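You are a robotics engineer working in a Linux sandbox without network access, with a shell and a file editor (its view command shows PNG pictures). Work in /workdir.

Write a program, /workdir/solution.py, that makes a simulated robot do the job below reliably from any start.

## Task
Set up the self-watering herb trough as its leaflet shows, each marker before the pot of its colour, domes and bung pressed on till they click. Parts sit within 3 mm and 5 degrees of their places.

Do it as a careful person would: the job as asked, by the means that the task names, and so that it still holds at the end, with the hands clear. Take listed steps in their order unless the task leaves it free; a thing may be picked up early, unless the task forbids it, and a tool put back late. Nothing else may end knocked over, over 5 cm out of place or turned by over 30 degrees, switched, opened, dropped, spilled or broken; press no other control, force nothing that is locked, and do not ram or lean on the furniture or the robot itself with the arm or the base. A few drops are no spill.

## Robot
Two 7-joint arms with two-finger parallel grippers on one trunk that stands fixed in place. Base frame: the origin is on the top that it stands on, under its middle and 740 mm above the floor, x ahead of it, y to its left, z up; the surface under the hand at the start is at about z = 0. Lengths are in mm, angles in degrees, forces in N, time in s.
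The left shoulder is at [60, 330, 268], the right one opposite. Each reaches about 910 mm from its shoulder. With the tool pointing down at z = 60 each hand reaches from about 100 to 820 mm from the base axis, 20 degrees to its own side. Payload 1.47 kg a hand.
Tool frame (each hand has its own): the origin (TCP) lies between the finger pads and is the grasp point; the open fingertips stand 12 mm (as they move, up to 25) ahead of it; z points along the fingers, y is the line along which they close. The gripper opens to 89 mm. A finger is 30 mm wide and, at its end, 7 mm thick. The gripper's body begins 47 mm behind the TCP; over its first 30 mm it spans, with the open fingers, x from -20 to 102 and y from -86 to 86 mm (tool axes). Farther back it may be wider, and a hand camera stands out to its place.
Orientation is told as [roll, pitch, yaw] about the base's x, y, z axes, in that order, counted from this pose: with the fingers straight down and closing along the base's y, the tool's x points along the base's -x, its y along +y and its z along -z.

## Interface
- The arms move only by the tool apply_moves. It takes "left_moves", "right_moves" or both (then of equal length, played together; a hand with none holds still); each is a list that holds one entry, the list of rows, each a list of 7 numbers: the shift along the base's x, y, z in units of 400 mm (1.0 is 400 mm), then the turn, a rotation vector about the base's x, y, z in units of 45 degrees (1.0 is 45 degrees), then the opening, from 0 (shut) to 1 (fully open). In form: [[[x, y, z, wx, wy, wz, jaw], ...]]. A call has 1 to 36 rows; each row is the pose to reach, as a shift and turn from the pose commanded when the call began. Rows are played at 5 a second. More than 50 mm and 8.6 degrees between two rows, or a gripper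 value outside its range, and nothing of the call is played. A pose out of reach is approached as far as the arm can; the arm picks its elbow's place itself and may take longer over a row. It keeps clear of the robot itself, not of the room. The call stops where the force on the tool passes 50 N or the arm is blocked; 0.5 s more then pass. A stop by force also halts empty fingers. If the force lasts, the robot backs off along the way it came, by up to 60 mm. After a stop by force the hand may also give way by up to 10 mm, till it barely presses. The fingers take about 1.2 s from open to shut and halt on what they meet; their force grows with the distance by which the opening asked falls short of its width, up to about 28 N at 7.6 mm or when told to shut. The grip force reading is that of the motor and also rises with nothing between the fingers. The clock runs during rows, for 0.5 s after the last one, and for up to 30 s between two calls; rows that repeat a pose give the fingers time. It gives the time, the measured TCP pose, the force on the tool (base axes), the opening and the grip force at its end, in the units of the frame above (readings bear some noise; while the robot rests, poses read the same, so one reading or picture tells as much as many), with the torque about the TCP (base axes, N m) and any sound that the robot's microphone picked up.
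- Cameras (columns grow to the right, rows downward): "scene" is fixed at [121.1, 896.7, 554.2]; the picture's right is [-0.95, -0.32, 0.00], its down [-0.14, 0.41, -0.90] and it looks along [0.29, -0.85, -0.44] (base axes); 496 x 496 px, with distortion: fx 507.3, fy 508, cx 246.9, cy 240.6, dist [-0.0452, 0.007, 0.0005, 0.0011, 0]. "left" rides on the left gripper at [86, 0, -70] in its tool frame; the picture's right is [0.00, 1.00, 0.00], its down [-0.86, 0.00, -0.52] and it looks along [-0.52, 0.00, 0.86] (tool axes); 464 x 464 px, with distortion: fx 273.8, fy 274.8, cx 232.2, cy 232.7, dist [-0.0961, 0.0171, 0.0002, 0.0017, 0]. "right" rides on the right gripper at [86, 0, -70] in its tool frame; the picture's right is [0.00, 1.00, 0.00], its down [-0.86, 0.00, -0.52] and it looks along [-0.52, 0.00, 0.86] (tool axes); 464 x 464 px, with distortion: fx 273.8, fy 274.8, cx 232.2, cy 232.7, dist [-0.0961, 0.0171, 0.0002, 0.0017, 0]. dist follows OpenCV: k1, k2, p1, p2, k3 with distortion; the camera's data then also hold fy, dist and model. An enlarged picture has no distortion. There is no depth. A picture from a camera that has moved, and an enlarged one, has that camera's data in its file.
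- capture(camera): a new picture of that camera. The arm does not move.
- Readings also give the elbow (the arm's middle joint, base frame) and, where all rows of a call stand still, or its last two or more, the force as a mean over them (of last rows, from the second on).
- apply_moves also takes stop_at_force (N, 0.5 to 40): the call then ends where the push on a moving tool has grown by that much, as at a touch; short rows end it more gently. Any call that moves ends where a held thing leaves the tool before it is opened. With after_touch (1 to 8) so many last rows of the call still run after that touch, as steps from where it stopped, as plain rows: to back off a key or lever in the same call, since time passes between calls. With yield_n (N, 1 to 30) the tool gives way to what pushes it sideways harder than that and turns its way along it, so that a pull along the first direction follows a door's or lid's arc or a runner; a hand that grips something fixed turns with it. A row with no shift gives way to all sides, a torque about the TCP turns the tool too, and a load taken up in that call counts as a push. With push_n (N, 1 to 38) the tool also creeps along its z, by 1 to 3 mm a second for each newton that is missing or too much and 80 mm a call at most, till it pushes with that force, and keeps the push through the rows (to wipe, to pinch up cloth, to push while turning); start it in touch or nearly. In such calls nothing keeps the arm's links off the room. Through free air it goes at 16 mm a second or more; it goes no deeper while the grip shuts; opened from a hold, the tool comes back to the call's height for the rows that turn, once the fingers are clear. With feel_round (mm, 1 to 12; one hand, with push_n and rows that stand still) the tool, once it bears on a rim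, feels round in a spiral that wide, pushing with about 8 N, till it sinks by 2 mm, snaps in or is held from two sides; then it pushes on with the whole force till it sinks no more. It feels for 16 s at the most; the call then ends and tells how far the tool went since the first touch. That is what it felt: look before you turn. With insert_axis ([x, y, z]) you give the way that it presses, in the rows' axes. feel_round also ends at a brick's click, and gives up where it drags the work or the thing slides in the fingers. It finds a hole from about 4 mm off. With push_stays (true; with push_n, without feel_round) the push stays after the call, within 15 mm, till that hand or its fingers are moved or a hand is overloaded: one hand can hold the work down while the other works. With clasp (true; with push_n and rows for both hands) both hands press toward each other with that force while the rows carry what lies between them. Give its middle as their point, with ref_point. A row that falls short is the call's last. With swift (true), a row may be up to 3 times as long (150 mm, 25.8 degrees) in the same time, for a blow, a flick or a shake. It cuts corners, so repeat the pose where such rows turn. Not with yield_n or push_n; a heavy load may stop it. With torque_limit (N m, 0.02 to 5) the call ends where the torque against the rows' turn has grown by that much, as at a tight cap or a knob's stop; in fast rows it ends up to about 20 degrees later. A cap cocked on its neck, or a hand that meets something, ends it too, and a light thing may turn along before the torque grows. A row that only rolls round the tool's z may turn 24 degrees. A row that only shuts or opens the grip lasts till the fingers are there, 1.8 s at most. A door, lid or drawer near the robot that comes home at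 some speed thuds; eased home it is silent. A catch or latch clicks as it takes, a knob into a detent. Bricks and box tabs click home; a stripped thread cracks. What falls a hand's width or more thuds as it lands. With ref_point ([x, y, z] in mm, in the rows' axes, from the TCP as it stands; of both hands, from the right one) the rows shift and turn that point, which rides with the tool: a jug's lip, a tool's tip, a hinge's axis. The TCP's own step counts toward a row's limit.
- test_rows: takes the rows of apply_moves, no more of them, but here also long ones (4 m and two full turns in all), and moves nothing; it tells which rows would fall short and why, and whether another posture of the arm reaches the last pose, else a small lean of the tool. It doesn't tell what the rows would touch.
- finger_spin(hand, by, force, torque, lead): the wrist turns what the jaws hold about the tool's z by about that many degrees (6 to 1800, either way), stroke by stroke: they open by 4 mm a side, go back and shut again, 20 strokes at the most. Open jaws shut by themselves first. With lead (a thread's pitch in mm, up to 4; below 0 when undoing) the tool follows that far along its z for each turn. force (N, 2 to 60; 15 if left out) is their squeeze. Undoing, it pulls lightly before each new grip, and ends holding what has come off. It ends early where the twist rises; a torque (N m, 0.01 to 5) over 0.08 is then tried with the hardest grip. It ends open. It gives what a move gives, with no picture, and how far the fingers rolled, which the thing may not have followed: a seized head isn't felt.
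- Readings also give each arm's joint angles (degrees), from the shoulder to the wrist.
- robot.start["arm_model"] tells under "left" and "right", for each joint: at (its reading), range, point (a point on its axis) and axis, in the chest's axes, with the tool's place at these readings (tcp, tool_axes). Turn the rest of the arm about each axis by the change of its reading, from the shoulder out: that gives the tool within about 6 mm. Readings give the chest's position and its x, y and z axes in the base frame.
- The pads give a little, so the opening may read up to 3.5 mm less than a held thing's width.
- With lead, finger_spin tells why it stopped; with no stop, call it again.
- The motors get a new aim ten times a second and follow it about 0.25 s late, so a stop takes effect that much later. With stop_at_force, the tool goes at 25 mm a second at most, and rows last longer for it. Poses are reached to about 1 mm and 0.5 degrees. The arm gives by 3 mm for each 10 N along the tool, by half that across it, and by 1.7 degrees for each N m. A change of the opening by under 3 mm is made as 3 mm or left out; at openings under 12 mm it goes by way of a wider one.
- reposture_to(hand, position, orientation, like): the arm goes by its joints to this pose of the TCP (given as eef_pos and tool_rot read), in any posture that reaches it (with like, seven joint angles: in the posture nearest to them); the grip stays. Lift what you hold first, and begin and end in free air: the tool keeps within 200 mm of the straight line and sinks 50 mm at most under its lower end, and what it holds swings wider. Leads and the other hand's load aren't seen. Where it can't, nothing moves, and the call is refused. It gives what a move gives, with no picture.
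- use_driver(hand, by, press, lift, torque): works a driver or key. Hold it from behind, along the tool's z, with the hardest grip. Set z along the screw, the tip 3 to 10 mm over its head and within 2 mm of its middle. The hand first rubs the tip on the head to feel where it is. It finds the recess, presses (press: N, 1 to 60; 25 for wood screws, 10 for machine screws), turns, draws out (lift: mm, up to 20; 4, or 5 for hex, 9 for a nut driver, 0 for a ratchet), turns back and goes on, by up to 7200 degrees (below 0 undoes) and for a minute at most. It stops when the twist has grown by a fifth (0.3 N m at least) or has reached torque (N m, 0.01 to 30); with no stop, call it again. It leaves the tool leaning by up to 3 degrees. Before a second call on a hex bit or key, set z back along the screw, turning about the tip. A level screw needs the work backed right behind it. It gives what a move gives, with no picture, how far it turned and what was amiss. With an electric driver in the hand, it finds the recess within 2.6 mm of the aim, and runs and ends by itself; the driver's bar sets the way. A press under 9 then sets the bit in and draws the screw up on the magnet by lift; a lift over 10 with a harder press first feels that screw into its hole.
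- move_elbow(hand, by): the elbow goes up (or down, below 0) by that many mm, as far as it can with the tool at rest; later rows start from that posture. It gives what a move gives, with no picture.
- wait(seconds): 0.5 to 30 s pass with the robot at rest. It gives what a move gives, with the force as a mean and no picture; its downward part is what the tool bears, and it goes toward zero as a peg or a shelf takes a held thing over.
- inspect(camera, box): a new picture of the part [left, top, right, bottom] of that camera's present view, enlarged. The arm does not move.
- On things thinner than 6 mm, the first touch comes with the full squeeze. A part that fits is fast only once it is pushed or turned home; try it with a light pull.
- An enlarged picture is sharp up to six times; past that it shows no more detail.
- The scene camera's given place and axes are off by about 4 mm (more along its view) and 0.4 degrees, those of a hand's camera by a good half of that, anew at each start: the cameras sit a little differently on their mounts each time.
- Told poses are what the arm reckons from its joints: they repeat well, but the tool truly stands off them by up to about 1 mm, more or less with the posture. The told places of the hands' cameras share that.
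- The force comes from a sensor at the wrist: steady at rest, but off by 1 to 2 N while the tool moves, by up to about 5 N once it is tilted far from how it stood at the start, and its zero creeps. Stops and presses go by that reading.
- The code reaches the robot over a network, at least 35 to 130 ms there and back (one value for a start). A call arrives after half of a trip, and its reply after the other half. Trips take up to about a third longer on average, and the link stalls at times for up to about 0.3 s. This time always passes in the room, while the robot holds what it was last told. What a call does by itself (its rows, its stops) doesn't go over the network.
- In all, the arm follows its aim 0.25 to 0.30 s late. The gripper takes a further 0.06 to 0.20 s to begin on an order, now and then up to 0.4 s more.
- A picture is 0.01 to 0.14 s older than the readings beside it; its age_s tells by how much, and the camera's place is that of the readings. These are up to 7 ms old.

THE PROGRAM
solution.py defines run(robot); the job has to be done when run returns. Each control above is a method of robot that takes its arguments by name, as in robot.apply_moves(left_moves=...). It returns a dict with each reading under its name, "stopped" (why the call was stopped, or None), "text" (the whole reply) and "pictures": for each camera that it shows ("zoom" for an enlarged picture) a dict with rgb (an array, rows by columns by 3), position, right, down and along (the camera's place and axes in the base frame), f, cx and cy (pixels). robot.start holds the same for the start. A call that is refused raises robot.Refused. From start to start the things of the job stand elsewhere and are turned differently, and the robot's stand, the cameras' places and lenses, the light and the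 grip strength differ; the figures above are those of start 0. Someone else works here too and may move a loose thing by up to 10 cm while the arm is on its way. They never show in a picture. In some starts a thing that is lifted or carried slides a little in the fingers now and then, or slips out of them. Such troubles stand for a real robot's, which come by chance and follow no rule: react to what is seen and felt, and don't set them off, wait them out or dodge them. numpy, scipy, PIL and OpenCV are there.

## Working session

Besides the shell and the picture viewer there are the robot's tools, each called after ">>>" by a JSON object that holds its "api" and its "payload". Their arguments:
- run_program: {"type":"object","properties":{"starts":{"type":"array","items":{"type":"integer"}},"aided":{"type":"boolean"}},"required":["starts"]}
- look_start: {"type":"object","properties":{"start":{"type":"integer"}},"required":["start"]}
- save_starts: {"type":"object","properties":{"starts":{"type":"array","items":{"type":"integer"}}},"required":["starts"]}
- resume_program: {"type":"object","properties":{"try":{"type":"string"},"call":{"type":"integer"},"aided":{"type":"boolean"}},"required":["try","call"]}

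Start 0 reads:
clock: 0.0
left_eef_pos: [352.2, 170.3, 340.0]
left_tool_rot: [-0.1, 0.0, -0.1]
left_ft_force: [0.0, 0.0, 0.0]
left_moment: [0.0, 0.0, 0.0]
left_opening: 88.8
left_gripper_force: 0.1
left_joint angles: [61.9, -31.9, -24.5, 124.8, -12.6, 84.8, -138.3]
left_elbow: [24.8, 441.0, 541.8]
right_eef_pos: [370.1, -126.1, 317.4]
right_tool_rot: [-0.1, 0.0, 0.2]
right_ft_force: [0.0, 0.0, 0.0]
right_moment: [0.0, 0.0, 0.0]
right_opening: 88.8
right_gripper_force: 0.0
right_joint angles: [63.3, -23.5, -24.5, 122.9, -9.7, 78.8, -137.6]
right_elbow: [47.1, -405.0, 556.0]
chest position: [0.0, -0.1, 268.1]
chest axes: [[1.0, -0.0002, 0.0], [0.0002, 1.0, 0.0], [0.0, 0.0, 1.0]]
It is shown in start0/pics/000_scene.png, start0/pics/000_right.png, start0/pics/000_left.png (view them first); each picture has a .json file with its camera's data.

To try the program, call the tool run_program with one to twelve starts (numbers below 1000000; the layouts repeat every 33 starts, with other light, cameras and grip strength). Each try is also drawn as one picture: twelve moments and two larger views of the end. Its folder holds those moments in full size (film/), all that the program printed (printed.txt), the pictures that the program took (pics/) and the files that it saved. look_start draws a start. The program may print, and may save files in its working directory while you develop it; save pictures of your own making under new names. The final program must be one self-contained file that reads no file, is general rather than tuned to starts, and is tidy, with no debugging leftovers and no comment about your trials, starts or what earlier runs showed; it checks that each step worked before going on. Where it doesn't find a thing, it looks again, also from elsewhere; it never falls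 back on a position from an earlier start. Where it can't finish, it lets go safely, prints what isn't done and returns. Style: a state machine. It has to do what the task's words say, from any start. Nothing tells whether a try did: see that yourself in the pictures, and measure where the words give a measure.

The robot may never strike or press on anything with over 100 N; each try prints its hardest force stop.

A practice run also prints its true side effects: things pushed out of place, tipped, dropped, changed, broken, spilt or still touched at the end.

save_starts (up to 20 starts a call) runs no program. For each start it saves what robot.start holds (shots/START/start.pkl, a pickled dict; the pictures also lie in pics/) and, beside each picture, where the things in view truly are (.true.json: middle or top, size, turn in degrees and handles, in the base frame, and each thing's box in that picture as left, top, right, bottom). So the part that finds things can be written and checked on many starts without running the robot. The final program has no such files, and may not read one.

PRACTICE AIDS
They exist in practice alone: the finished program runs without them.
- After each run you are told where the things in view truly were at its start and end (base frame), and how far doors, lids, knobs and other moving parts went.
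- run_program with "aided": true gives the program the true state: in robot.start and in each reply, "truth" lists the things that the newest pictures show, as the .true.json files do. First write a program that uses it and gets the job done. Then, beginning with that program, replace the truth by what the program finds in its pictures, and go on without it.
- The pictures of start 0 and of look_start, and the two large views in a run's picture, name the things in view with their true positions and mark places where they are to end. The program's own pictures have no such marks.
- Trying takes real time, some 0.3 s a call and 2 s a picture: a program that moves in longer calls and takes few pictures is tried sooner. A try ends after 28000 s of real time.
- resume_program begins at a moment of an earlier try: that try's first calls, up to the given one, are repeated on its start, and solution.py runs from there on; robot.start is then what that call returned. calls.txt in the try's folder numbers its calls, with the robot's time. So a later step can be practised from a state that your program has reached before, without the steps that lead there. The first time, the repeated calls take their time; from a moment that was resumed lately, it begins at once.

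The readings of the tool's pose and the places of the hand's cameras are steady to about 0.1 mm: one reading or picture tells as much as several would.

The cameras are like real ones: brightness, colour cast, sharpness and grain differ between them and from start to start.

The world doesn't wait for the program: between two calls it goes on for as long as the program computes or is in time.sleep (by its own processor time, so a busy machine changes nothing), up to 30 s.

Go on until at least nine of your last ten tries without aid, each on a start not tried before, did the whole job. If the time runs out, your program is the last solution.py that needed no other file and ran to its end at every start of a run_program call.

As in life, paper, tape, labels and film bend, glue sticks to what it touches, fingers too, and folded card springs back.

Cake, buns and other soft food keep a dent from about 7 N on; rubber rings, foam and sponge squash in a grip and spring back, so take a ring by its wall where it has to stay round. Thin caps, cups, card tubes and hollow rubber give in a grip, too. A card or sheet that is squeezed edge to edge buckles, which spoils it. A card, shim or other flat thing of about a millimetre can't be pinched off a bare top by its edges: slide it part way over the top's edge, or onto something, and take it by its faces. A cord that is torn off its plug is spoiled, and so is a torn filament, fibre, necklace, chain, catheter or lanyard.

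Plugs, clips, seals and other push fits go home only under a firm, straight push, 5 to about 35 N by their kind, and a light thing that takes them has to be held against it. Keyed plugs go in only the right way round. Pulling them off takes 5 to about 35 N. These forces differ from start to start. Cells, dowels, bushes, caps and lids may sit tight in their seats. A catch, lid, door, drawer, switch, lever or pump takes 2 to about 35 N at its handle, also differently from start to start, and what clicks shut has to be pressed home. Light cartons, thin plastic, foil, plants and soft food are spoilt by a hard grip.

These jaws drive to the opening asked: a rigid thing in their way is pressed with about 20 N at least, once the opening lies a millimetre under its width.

```bash
cd /workdir; ls -laR . | head -50; cat start0/pics/*.json; nproc; free -g; python3 -c "import cv2, scipy, numpy; print(cv2.__version__, scipy.__version__, numpy.__version__)"
```

```text
.:
total 16
drwxr-xr-x  4 agent agent 4096 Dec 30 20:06 .
drwxr-xr-x 22 root  root  4096 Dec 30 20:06 ..
drwxr-xr-x  2 agent agent 4096 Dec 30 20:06 pics
drwxr-xr-x  3 agent agent 4096 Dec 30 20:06 start0

./pics:
total 8
drwxr-xr-x 2 agent agent 4096 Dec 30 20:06 .
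drwxr-xr-x 4 agent agent 4096 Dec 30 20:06 ..

./start0:
total 12
drwxr-xr-x 3 agent agent 4096 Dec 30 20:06 .
drwxr-xr-x 4 agent agent 4096 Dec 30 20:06 ..
drwxr-xr-x 2 agent agent 4096 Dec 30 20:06 pics

./start0/pics:
total 1004
drwxr-xr-x 2 agent agent   4096 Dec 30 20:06 .
drwxr-xr-x 3 agent agent   4096 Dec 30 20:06 ..
-rw-r--r-- 1 agent agent    272 Jan  1  1970 000_left.json
-rw-r--r-- 1 agent agent 277074 Jan  1  1970 000_left.png
-rw-r--r-- 1 agent agent    272 Jan  1  1970 000_right.json
-rw-r--r-- 1 agent agent 308244 Jan  1  1970 000_right.png
-rw-r--r-- 1 agent agent    270 Jan  1  1970 000_scene.json
-rw-r--r-- 1 agent agent 416031 Jan  1  1970 000_scene.png
{"position": [267.0, 171.4, 409.7], "right": [0.0027, 1.0, -0.0014], "down": [0.8567, -0.0016, 0.5158], "along": [0.5158, -0.0025, -0.8567], "f": 273.8, "cx": 232.2, "cy": 232.7, "fy": 274.8, "dist": [-0.0961, 0.0171, 0.0002, 0.0017, 0], "model": "radial", "age_s": 0.025}{"position": [285.7, -126.8, 387.2], "right": [-0.0032, 1.0, -0.0001], "down": [0.8563, 0.0028, 0.5166], "along": [0.5166, 0.0016, -0.8563], "f": 273.8, "cx": 232.2, "cy": 232.7, "fy": 274.8, "dist": [-0.0961, 0.0171, 0.0002, 0.0017, 0], "model": "radial", "age_s": 0.016}{"position": [121.1, 896.7, 554.2], "right": [-0.9463, -0.3233, 0.0], "down": [-0.1409, 0.4125, -0.9], "along": [0.2909, -0.8517, -0.4359], "f": 507.3, "cx": 246.9, "cy": 240.6, "fy": 508.0, "dist": [-0.0452, 0.007, 0.0005, 0.0011, 0], "model": "radial", "age_s": 0.095}2
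               total        used        free      shared  buff/cache   available
Mem:               3           0           3           0           0           3
Swap:              0           0           0
4.12.0 1.16.1 2.3.5
```

View /workdir/start0/pics/000_scene.png

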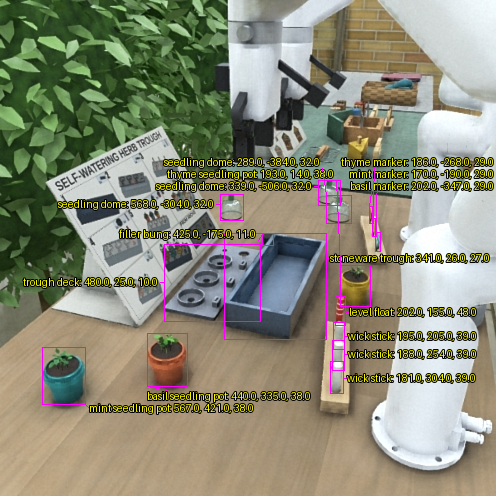

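View /workdir/start0/pics/000_right.png

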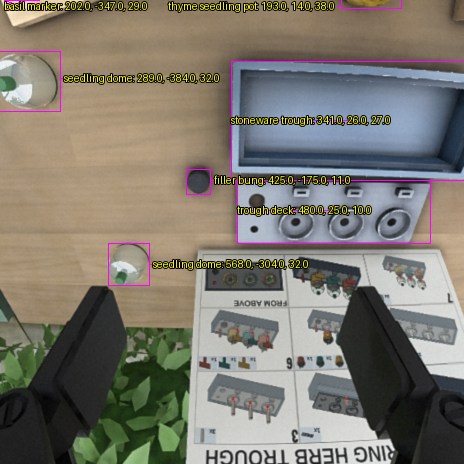

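View /workdir/start0/pics/000_left.png

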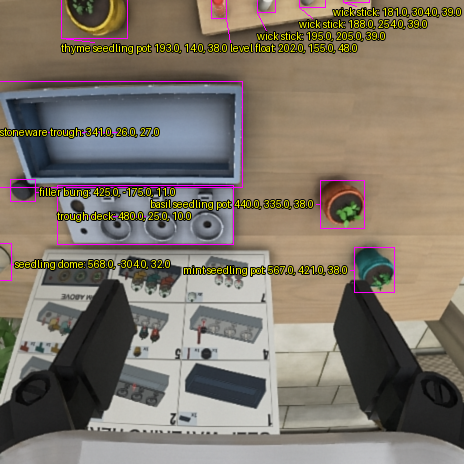

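>>> {"api": "save_starts", "payload": {"starts": [0,1,2,3,4,5,6,7,8,9,10,11,12,13,14,15,16,17,18,19]}}

```text
shots/0: start.pkl, pics/000_scene.true.json, pics/000_right.true.json, pics/000_left.true.json
shots/1: start.pkl, pics/000_scene.true.json, pics/000_right.true.json, pics/000_left.true.json
shots/2: start.pkl, pics/000_scene.true.json, pics/000_right.true.json, pics/000_left.true.json
shots/3: start.pkl, pics/000_scene.true.json, pics/000_right.true.json, pics/000_left.true.json
shots/4: start.pkl, pics/000_scene.true.json, pics/000_right.true.json, pics/000_left.true.json
shots/5: start.pkl, pics/000_scene.true.json, pics/000_right.true.json, pics/000_left.true.json
shots/6: start.pkl, pics/000_scene.true.json, pics/000_right.true.json, pics/000_left.true.json
shots/7: start.pkl, pics/000_scene.true.json, pics/000_right.true.json, pics/000_left.true.json
shots/8: start.pkl, pics/000_scene.true.json, pics/000_right.true.json, pics/000_left.true.json
shots/9: start.pkl, pics/000_scene.true.json, pics/000_right.true.json, pics/000_left.true.json
shots/10: start.pkl, pics/000_scene.true.json, pics/000_right.true.json, pics/000_left.true.json
shots/11: start.pkl, pics/000_scene.true.json, pics/000_right.true.json, pics/000_left.true.json
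shots/12: start.pkl, pics/000_scene.true.json, pics/000_right.true.json, pics/000_left.true.json
shots/13: start.pkl, pics/000_scene.true.json, pics/000_right.true.json, pics/000_left.true.json
shots/14: start.pkl, pics/000_scene.true.json, pics/000_right.true.json, pics/000_left.true.json
shots/15: start.pkl, pics/000_scene.true.json, pics/000_right.true.json, pics/000_left.true.json
shots/16: start.pkl, pics/000_scene.true.json, pics/000_right.true.json, pics/000_left.true.json
shots/17: start.pkl, pics/000_scene.true.json, pics/000_right.true.json, pics/000_left.true.json
shots/18: start.pkl, pics/000_scene.true.json, pics/000_right.true.json, pics/000_left.true.json
shots/19: start.pkl, pics/000_scene.true.json, pics/000_right.true.json, pics/000_left.true.json
```

>>> {"api": "look_start", "payload": {"start": 1}}

```text
clock: 0.0
left_eef_pos: [493.2, 364.0, 255.8]
left_tool_rot: [0.0, 0.0, 0.0]
left_ft_force: [0.0, 0.0, 0.0]
left_moment: [0.0, 0.0, 0.0]
left_opening: 88.8
left_gripper_force: 0.0
left_joint angles: [-57.9, -12.2, 49.7, 120.5, 10.0, 67.8, 167.3]
left_elbow: [79.0, 284.0, 562.0]
right_eef_pos: [390.7, -31.8, 295.6]
right_tool_rot: [0.1, -0.1, 0.0]
right_ft_force: [0.0, 0.0, 0.0]
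right_moment: [0.0, 0.0, 0.0]
right_opening: 88.8
right_gripper_force: 0.1
right_joint angles: [37.9, -6.7, 3.9, 113.1, 0.4, 73.3, -138.4]
right_elbow: [72.0, -315.9, 564.9]
chest position: [-0.1, -0.1, 268.1]
chest axes: [[1.0, -0.0002, 0.0], [0.0002, 1.0, 0.0], [0.0, 0.0, 1.0]]
pictures: runs/002_start1/pics/000_scene.png, runs/002_start1/pics/000_right.png, runs/002_start1/pics/000_left.png
```

```bash
cd /workdir; ls shots/0 shots/0/pics; for f in shots/0/pics/*.true.json; do echo $f; cat $f; echo; done; python3 -c "
import pickle
d=pickle.load(open('shots/0/start.pkl','rb'))
for k,v in d.items():
    if k!='pictures': print(k,':',v)
for k,v in d['pictures'].items(): print(k,{a:(b if a!='rgb' else b.shape) for a,b in v.items()})
"
```

```text
shots/0:
pics
start.pkl

shots/0/pics:
000_left.json
000_left.png
000_left.true.json
000_right.json
000_right.png
000_right.true.json
000_scene.json
000_scene.png
000_scene.true.json
shots/0/pics/000_left.true.json
{"time_s": 0.0, "things": [{"name": "stoneware trough", "centre": [341.0, 26.0, 27.0], "size": [308.0, 122.0, 53.0], "yaw": -91.0, "tilt": 0, "foot_top_z": [0.0, 53.0], "box": [-6, 81, 242, 187]}, {"name": "trough deck", "centre": [480.0, 25.0, 10.0], "size": [290.0, 104.0, 20.0], "yaw": -90.0, "tilt": 0, "foot_top_z": [0.0, 20.0], "box": [57, 185, 233, 244]}, {"name": "wick stick", "centre": [181.0, 304.0, 39.0], "size": [14.0, 14.0, 67.0], "yaw": -82.0, "tilt": 0, "foot_top_z": [5.0, 72.0], "box": [343, -12, 369, 2]}, {"name": "basil seedling pot", "centre": [440.0, 335.0, 38.0], "size": [60.0, 60.0, 76.0], "yaw": 117.0, "tilt": 0, "foot_top_z": [0.0, 76.0], "box": [320, 180, 364, 228]}, {"name": "basil marker", "centre": [202.0, -347.0, 29.0], "size": [46.0, 3.0, 48.0], "yaw": -78.0, "tilt": 1, "foot_top_z": [5.0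, 53.0]}, {"name": "wick stick", "centre": [188.0, 254.0, 39.0], "size": [14.0, 14.0, 67.0], "yaw": -82.0, "tilt": 0, "foot_top_z": [5.0, 72.0], "box": [299, -14, 325, 7]}, {"name": "mint seedling pot", "centre": [567.0, 421.0, 38.0], "size": [60.0, 60.0, 76.0], "yaw": -94.0, "tilt": 0, "foot_top_z": [0.0, 76.0], "box": [354, 247, 394, 292]}, {"name": "mint marker", "centre": [170.0, -190.0, 29.0], "size": [46.0, 3.0, 48.0], "yaw": -78.0, "tilt": 1, "foot_top_z": [5.0, 53.0]}, {"name": "wick stick", "centre": [195.0, 205.0, 39.0], "size": [14.0, 14.0, 67.0], "yaw": -82.0, "tilt": 0, "foot_top_z": [5.0, 72.0], "box": [257, -15, 275, 12]}, {"name": "thyme seedling pot", "centre": [193.0, 14.0, 38.0], "size": [60.0, 60.0, 76.0], "yaw": 31.0, "tilt": 0, "foot_top_z": [0.0, 76.0], "box": [61, -12, 127, 38]}, {"name": "thyme marker", "centre": [186.0, -268.0, 29.0], "size": [46.0, 3.0, 48.0], "yaw": -78.0, "tilt": 1, "foot_top_z": [5.0, 53.0]}, {"name": "level float", "centre": [202.0, 155.0, 48.0], "size": [12.0, 12.0, 85.0], "yaw": -82.0, "tilt": 0, "foot_top_z": [5.0, 90.0], "box": [211, -10, 226, 18]}, {"name": "seedling dome", "centre": [339.0, -506.0, 32.0], "size": [62.0, 62.0, 63.0], "yaw": -49.0, "tilt": 0, "foot_top_z": [0.0, 63.0]}, {"name": "seedling dome", "centre": [289.0, -384.0, 32.0], "size": [62.0, 62.0, 63.0], "yaw": 27.0, "tilt": 0, "foot_top_z": [0.0, 63.0]}, {"name": "seedling dome", "centre": [568.0, -304.0, 32.0], "size": [62.0, 62.0, 63.0], "yaw": -156.0, "tilt": 0, "foot_top_z": [0.0, 63.0], "box": [-13, 243, 11, 280]}, {"name": "filler bung", "centre": [425.0, -175.0, 11.0], "size": [32.0, 32.0, 22.0], "yaw": -22.0, "tilt": 0, "foot_top_z": [0.0, 22.0], "box": [10, 179, 35, 201]}]}
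shots/0/pics/000_right.true.json
{"time_s": 0.0, "things": [{"name": "stoneware trough", "centre": [341.0, 26.0, 27.0], "size": [308.0, 122.0, 53.0], "yaw": -91.0, "tilt": 0, "foot_top_z": [0.0, 53.0], "box": [231, 61, 480, 180]}, {"name": "trough deck", "centre": [480.0, 25.0, 10.0], "size": [290.0, 104.0, 20.0], "yaw": -90.0, "tilt": 0, "foot_top_z": [0.0, 20.0], "box": [237, 180, 430, 243]}, {"name": "wick stick", "centre": [181.0, 304.0, 39.0], "size": [14.0, 14.0, 67.0], "yaw": -82.0, "tilt": 0, "foot_top_z": [5.0, 72.0]}, {"name": "basil seedling pot", "centre": [440.0, 335.0, 38.0], "size": [60.0, 60.0, 76.0], "yaw": 117.0, "tilt": 0, "foot_top_z": [0.0, 76.0]}, {"name": "basil marker", "centre": [202.0, -347.0, 29.0], "size": [46.0, 3.0, 48.0], "yaw": -78.0, "tilt": 1, "foot_top_z": [5.0, 53.0], "box": [4, -5, 39, 0]}, {"name": "wick stick", "centre": [188.0, 254.0, 39.0], "size": [14.0, 14.0, 67.0], "yaw": -82.0, "tilt": 0, "foot_top_z": [5.0, 72.0]}, {"name": "mint seedling pot", "centre": [567.0, 421.0, 38.0], "size": [60.0, 60.0, 76.0], "yaw": -94.0, "tilt": 0, "foot_top_z": [0.0, 76.0]}, {"name": "mint marker", "centre": [170.0, -190.0, 29.0], "size": [46.0, 3.0, 48.0], "yaw": -78.0, "tilt": 1, "foot_top_z": [5.0, 53.0]}, {"name": "wick stick", "centre": [195.0, 205.0, 39.0], "size": [14.0, 14.0, 67.0], "yaw": -82.0, "tilt": 0, "foot_top_z": [5.0, 72.0]}, {"name": "thyme seedling pot", "centre": [193.0, 14.0, 38.0], "size": [60.0, 60.0, 76.0], "yaw": 31.0, "tilt": 0, "foot_top_z": [0.0, 76.0], "box": [341, -12, 401, 8]}, {"name": "thyme marker", "centre": [186.0, -268.0, 29.0], "size": [46.0, 3.0, 48.0], "yaw": -78.0, "tilt": 1, "foot_top_z": [5.0, 53.0]}, {"name": "level float", "centre": [202.0, 155.0, 48.0], "size": [12.0, 12.0, 85.0], "yaw": -82.0, "tilt":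 0, "foot_top_z": [5.0, 90.0]}, {"name": "seedling dome", "centre": [339.0, -506.0, 32.0], "size": [62.0, 62.0, 63.0], "yaw": -49.0, "tilt": 0, "foot_top_z": [0.0, 63.0]}, {"name": "seedling dome", "centre": [289.0, -384.0, 32.0], "size": [62.0, 62.0, 63.0], "yaw": 27.0, "tilt": 0, "foot_top_z": [0.0, 63.0], "box": [-9, 51, 60, 111]}, {"name": "seedling dome", "centre": [568.0, -304.0, 32.0], "size": [62.0, 62.0, 63.0], "yaw": -156.0, "tilt": 0, "foot_top_z": [0.0, 63.0], "box": [108, 243, 149, 285]}, {"name": "filler bung", "centre": [425.0, -175.0, 11.0], "size": [32.0, 32.0, 22.0], "yaw": -22.0, "tilt": 0, "foot_top_z": [0.0, 22.0], "box": [186, 169, 210, 194]}]}
shots/0/pics/000_scene.true.json
{"time_s": 0.0, "things": [{"name": "stoneware trough", "centre": [341.0, 26.0, 27.0], "size": [308.0, 122.0, 53.0], "yaw": -91.0, "tilt": 0, "foot_top_z": [0.0, 53.0], "box": [224, 233, 326, 339]}, {"name": "trough deck", "centre": [480.0, 25.0, 10.0], "size": [290.0, 104.0, 20.0], "yaw": -90.0, "tilt": 0, "foot_top_z": [0.0, 20.0], "box": [164, 244, 260, 321]}, {"name": "wick stick", "centre": [181.0, 304.0, 39.0], "size": [14.0, 14.0, 67.0], "yaw": -82.0, "tilt": 0, "foot_top_z": [5.0, 72.0], "box": [330, 361, 343, 393]}, {"name": "basil seedling pot", "centre": [440.0, 335.0, 38.0], "size": [60.0, 60.0, 76.0], "yaw": 117.0, "tilt": 0, "foot_top_z": [0.0, 76.0], "box": [147, 333, 187, 386]}, {"name": "basil marker", "centre": [202.0, -347.0, 29.0], "size": [46.0, 3.0, 48.0], "yaw": -78.0, "tilt": 1, "foot_top_z": [5.0, 53.0], "box": [369, 206, 373, 223]}, {"name": "wick stick", "centre": [188.0, 254.0, 39.0], "size": [14.0, 14.0, 67.0], "yaw": -82.0, "tilt": 0, "foot_top_z": [5.0, 72.0], "box": [332, 340, 344, 370]}, {"name": "mint seedling pot", "centre": [567.0, 421.0, 38.0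], "size": [60.0, 60.0, 76.0], "yaw": -94.0, "tilt": 0, "foot_top_z": [0.0, 76.0], "box": [42, 347, 85, 404]}, {"name": "mint marker", "centre": [170.0, -190.0, 29.0], "size": [46.0, 3.0, 48.0], "yaw": -78.0, "tilt": 1, "foot_top_z": [5.0, 53.0], "box": [375, 232, 380, 251]}, {"name": "wick stick", "centre": [195.0, 205.0, 39.0], "size": [14.0, 14.0, 67.0], "yaw": -82.0, "tilt": 0, "foot_top_z": [5.0, 72.0], "box": [333, 322, 344, 349]}, {"name": "thyme seedling pot", "centre": [193.0, 14.0, 38.0], "size": [60.0, 60.0, 76.0], "yaw": 31.0, "tilt": 0, "foot_top_z": [0.0, 76.0], "box": [340, 265, 370, 306]}, {"name": "thyme marker", "centre": [186.0, -268.0, 29.0], "size": [46.0, 3.0, 48.0], "yaw": -78.0, "tilt": 1, "foot_top_z": [5.0, 53.0], "box": [372, 218, 376, 236]}, {"name": "level float", "centre": [202.0, 155.0, 48.0], "size": [12.0, 12.0, 85.0], "yaw": -82.0, "tilt": 0, "foot_top_z": [5.0, 90.0], "box": [335, 296, 345, 325]}, {"name": "seedling dome", "centre": [339.0, -506.0, 32.0], "size": [62.0, 62.0, 63.0], "yaw": -49.0, "tilt": 0, "foot_top_z": [0.0, 63.0], "box": [318, 180, 340, 205]}, {"name": "seedling dome", "centre": [289.0, -384.0, 32.0], "size": [62.0, 62.0, 63.0], "yaw": 27.0, "tilt": 0, "foot_top_z": [0.0, 63.0], "box": [326, 195, 351, 223]}, {"name": "seedling dome", "centre": [568.0, -304.0, 32.0], "size": [62.0, 62.0, 63.0], "yaw": -156.0, "tilt": 0, "foot_top_z": [0.0, 63.0], "box": [220, 194, 243, 220]}, {"name": "filler bung", "centre": [425.0, -175.0, 11.0], "size": [32.0, 32.0, 22.0], "yaw": -22.0, "tilt": 0, "foot_top_z": [0.0, 22.0], "box": [262, 233, 273, 245]}]}
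stopped : None
text : clock: 0.0
left_eef_pos: [352.2, 170.3, 340.0]
left_tool_rot: [-0.1, 0.0, -0.1]
left_ft_force: [0.0, 0.0, 0.0]
left_moment: [0.0, 0.0, 0.0]
left_opening: 88.8
left_gripper_force: 0.1
left_joint angles: [61.9, -31.9, -24.5, 124.8, -12.6, 84.8, -138.3]
left_elbow: [24.8, 441.0, 541.8]
right_eef_pos: [370.1, -126.1, 317.4]
right_tool_rot: [-0.1, 0.0, 0.2]
right_ft_force: [0.0, 0.0, 0.0]
right_moment: [0.0, 0.0, 0.0]
right_opening: 88.8
right_gripper_force: 0.0
right_joint angles: [63.3, -23.5, -24.5, 122.9, -9.7, 78.8, -137.6]
right_elbow: [47.1, -405.0, 556.0]
chest position: [0.0, -0.1, 268.1]
chest axes: [[1.0, -0.0002, 0.0], [0.0002, 1.0, 0.0], [0.0, 0.0, 1.0]]
clock : 0.0
left_eef_pos : [352.2, 170.3, 340.0]
left_tool_rot : [-0.1, 0.0, -0.1]
left_ft_force : [0.0, 0.0, 0.0]
left_moment : [0.0, 0.0, 0.0]
left_opening : 88.8
left_gripper_force : 0.1
left_joint angles : [61.9, -31.9, -24.5, 124.8, -12.6, 84.8, -138.3]
left_elbow : [24.8, 441.0, 541.8]
right_eef_pos : [370.1, -126.1, 317.4]
right_tool_rot : [-0.1, 0.0, 0.2]
right_ft_force : [0.0, 0.0, 0.0]
right_moment : [0.0, 0.0, 0.0]
right_opening : 88.8
right_gripper_force : 0.0
right_joint angles : [63.3, -23.5, -24.5, 122.9, -9.7, 78.8, -137.6]
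right_elbow : [47.1, -405.0, 556.0]
chest position : [0.0, -0.1, 268.1]
chest axes : [[1.0, -0.0002, 0.0], [0.0002, 1.0, 0.0], [0.0, 0.0, 1.0]]
arm_model : {'left': {'at': [61.9, -31.91, -24.52, 124.8, -12.59, 84.79, -138.25], 'range': [[-175.0, 175.0], [-116.0, 118.0], [-175.0, 175.0], [-3.0, 181.0], [-175.0, 175.0], [-95.0, 178.0], [-175.0, 175.0]], 'point': [[60.0, 330.0, 0.0], [60.0, 330.0, 0.0], [-12.9, 466.6, 248.8], [25.4, 441.1, 274.0], [295.8, 221.5, 318.6], [295.8, 221.5, 318.6], [352.3, 170.5, 221.7]], 'axis': [[0.0, 0.0, -1.0], [0.8821, 0.4711, 0.0], [0.249, -0.4662, -0.8489], [0.6366, 0.7393, -0.2193], [-0.7414, 0.665, 0.0897], [0.6676, 0.7446, -0.0022], [0.0006, 0.0024, 1.0]], 'slides': [False, False, False, False, False, False, False], 'tcp': [352.2, 170.2, 71.9], 'tool_axes': [[-1.0, 0.0023, 0.0006], [0.0023, 1.0, -0.0024], [-0.0006, -0.0024, -1.0]]}, 'right': {'at': [63.33, -23.48, -24.49, 122.93, -9.75, 78.82, -137.63], 'range': [[-175.0, 175.0], [-116.0, 118.0], [-175.0, 175.0], [-3.0, 181.0], [-175.0, 175.0], [-95.0, 178.0], [-175.0, 175.0]], 'point': [[60.0, -330.0, 0.0], [60.0, -330.0, 0.0], [7.6, -434.3, 268.8], [46.7, -404.9, 287.8], [314.0, -177.3, 296.2], [314.0, -177.3, 296.2], [370.0, -126.0, 199.2]], 'axis': [[0.0, 0.0, 1.0], [-0.8936, 0.4488, 0.0], [-0.1788, -0.356, 0.9172], [-0.6426, 0.7482, 0.1652], [0.7226, 0.6634, -0.1943], [-0.6765, 0.7365, -0.0009], [0.0003, -0.001, -1.0]], 'slides': [False, False, False, False, False, False, False], 'tcp': [370.0, -126.1, 49.4], 'tool_axes': [[-1.0, -0.0034, -0.0003], [-0.0034, 1.0, -0.001], [0.0003, -0.001, -1.0]]}}
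scene {'position': array([121.1, 896.7, 554.2]), 'right': array([-0.9463, -0.3233,  0.    ]), 'down': array([-0.1409,  0.4125, -0.9   ]), 'along': array([ 0.2909, -0.8517, -0.4359]), 'f': 507.3, 'cx': 246.9, 'cy': 240.6, 'fy': 508.0, 'dist': array([-0.0452,  0.007 ,  0.0005,  0.0011,  0.    ]), 'model': 'radial', 'age_s': 0.095, 'rgb': (496, 496, 3)}
right {'position': array([ 285.7, -126.8,  387.2]), 'right': array([-3.2e-03,  1.0e+00, -1.0e-04]), 'down': array([0.8563, 0.0028, 0.5166]), 'along': array([ 0.5166,  0.0016, -0.8563]), 'f': 273.8, 'cx': 232.2, 'cy': 232.7, 'fy': 274.8, 'dist': array([-0.0961,  0.0171,  0.0002,  0.0017,  0.    ]), 'model': 'radial', 'age_s': 0.016, 'rgb': (464, 464, 3)}
left {'position': array([267. , 171.4, 409.7]), 'right': array([ 0.0027,  1.    , -0.0014]), 'down': array([ 0.8567, -0.0016,  0.5158]), 'along': array([ 0.5158, -0.0025, -0.8567]), 'f': 273.8, 'cx': 232.2, 'cy': 232.7, 'fy': 274.8, 'dist': array([-0.0961,  0.0171,  0.0002,  0.0017,  0.    ]), 'model': 'radial', 'age_s': 0.025, 'rgb': (464, 464, 3)}
```

View /workdir/runs/002_start1/pics/000_scene.png

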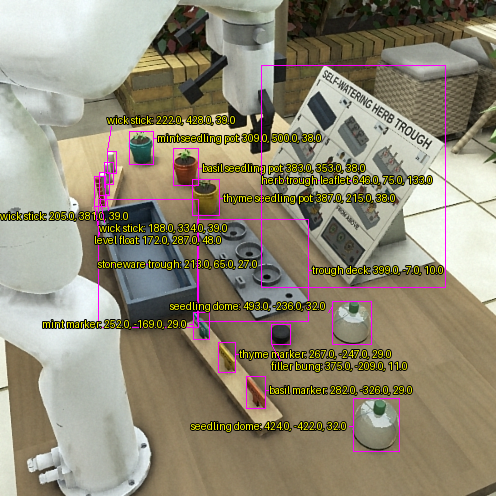

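>>> {"api": "save_starts", "payload": {"starts": [20,21,22,23,24,25,26,27,28,29,30,31,32,33,34,35,36,37,38,39]}}

```text
shots/20: start.pkl, pics/000_scene.true.json, pics/000_right.true.json, pics/000_left.true.json
shots/21: start.pkl, pics/000_scene.true.json, pics/000_right.true.json, pics/000_left.true.json
shots/22: start.pkl, pics/000_scene.true.json, pics/000_right.true.json, pics/000_left.true.json
shots/23: start.pkl, pics/000_scene.true.json, pics/000_right.true.json, pics/000_left.true.json
shots/24: start.pkl, pics/000_scene.true.json, pics/000_right.true.json, pics/000_left.true.json
shots/25: start.pkl, pics/000_scene.true.json, pics/000_right.true.json, pics/000_left.true.json
shots/26: start.pkl, pics/000_scene.true.json, pics/000_right.true.json, pics/000_left.true.json
shots/27: start.pkl, pics/000_scene.true.json, pics/000_right.true.json, pics/000_left.true.json
shots/28: start.pkl, pics/000_scene.true.json, pics/000_right.true.json, pics/000_left.true.json
shots/29: start.pkl, pics/000_scene.true.json, pics/000_right.true.json, pics/000_left.true.json
shots/30: start.pkl, pics/000_scene.true.json, pics/000_right.true.json, pics/000_left.true.json
shots/31: start.pkl, pics/000_scene.true.json, pics/000_right.true.json, pics/000_left.true.json
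shots/32: start.pkl, pics/000_scene.true.json, pics/000_right.true.json, pics/000_left.true.json
shots/33: start.pkl, pics/000_scene.true.json, pics/000_right.true.json, pics/000_left.true.json
shots/34: start.pkl, pics/000_scene.true.json, pics/000_right.true.json, pics/000_left.true.json
shots/35: start.pkl, pics/000_scene.true.json, pics/000_right.true.json, pics/000_left.true.json
shots/36: start.pkl, pics/000_scene.true.json, pics/000_right.true.json, pics/000_left.true.json
shots/37: start.pkl, pics/000_scene.true.json, pics/000_right.true.json, pics/000_left.true.json
shots/38: start.pkl, pics/000_scene.true.json, pics/000_right.true.json, pics/000_left.true.json
shots/39: start.pkl, pics/000_scene.true.json, pics/000_right.true.json, pics/000_left.true.json
```

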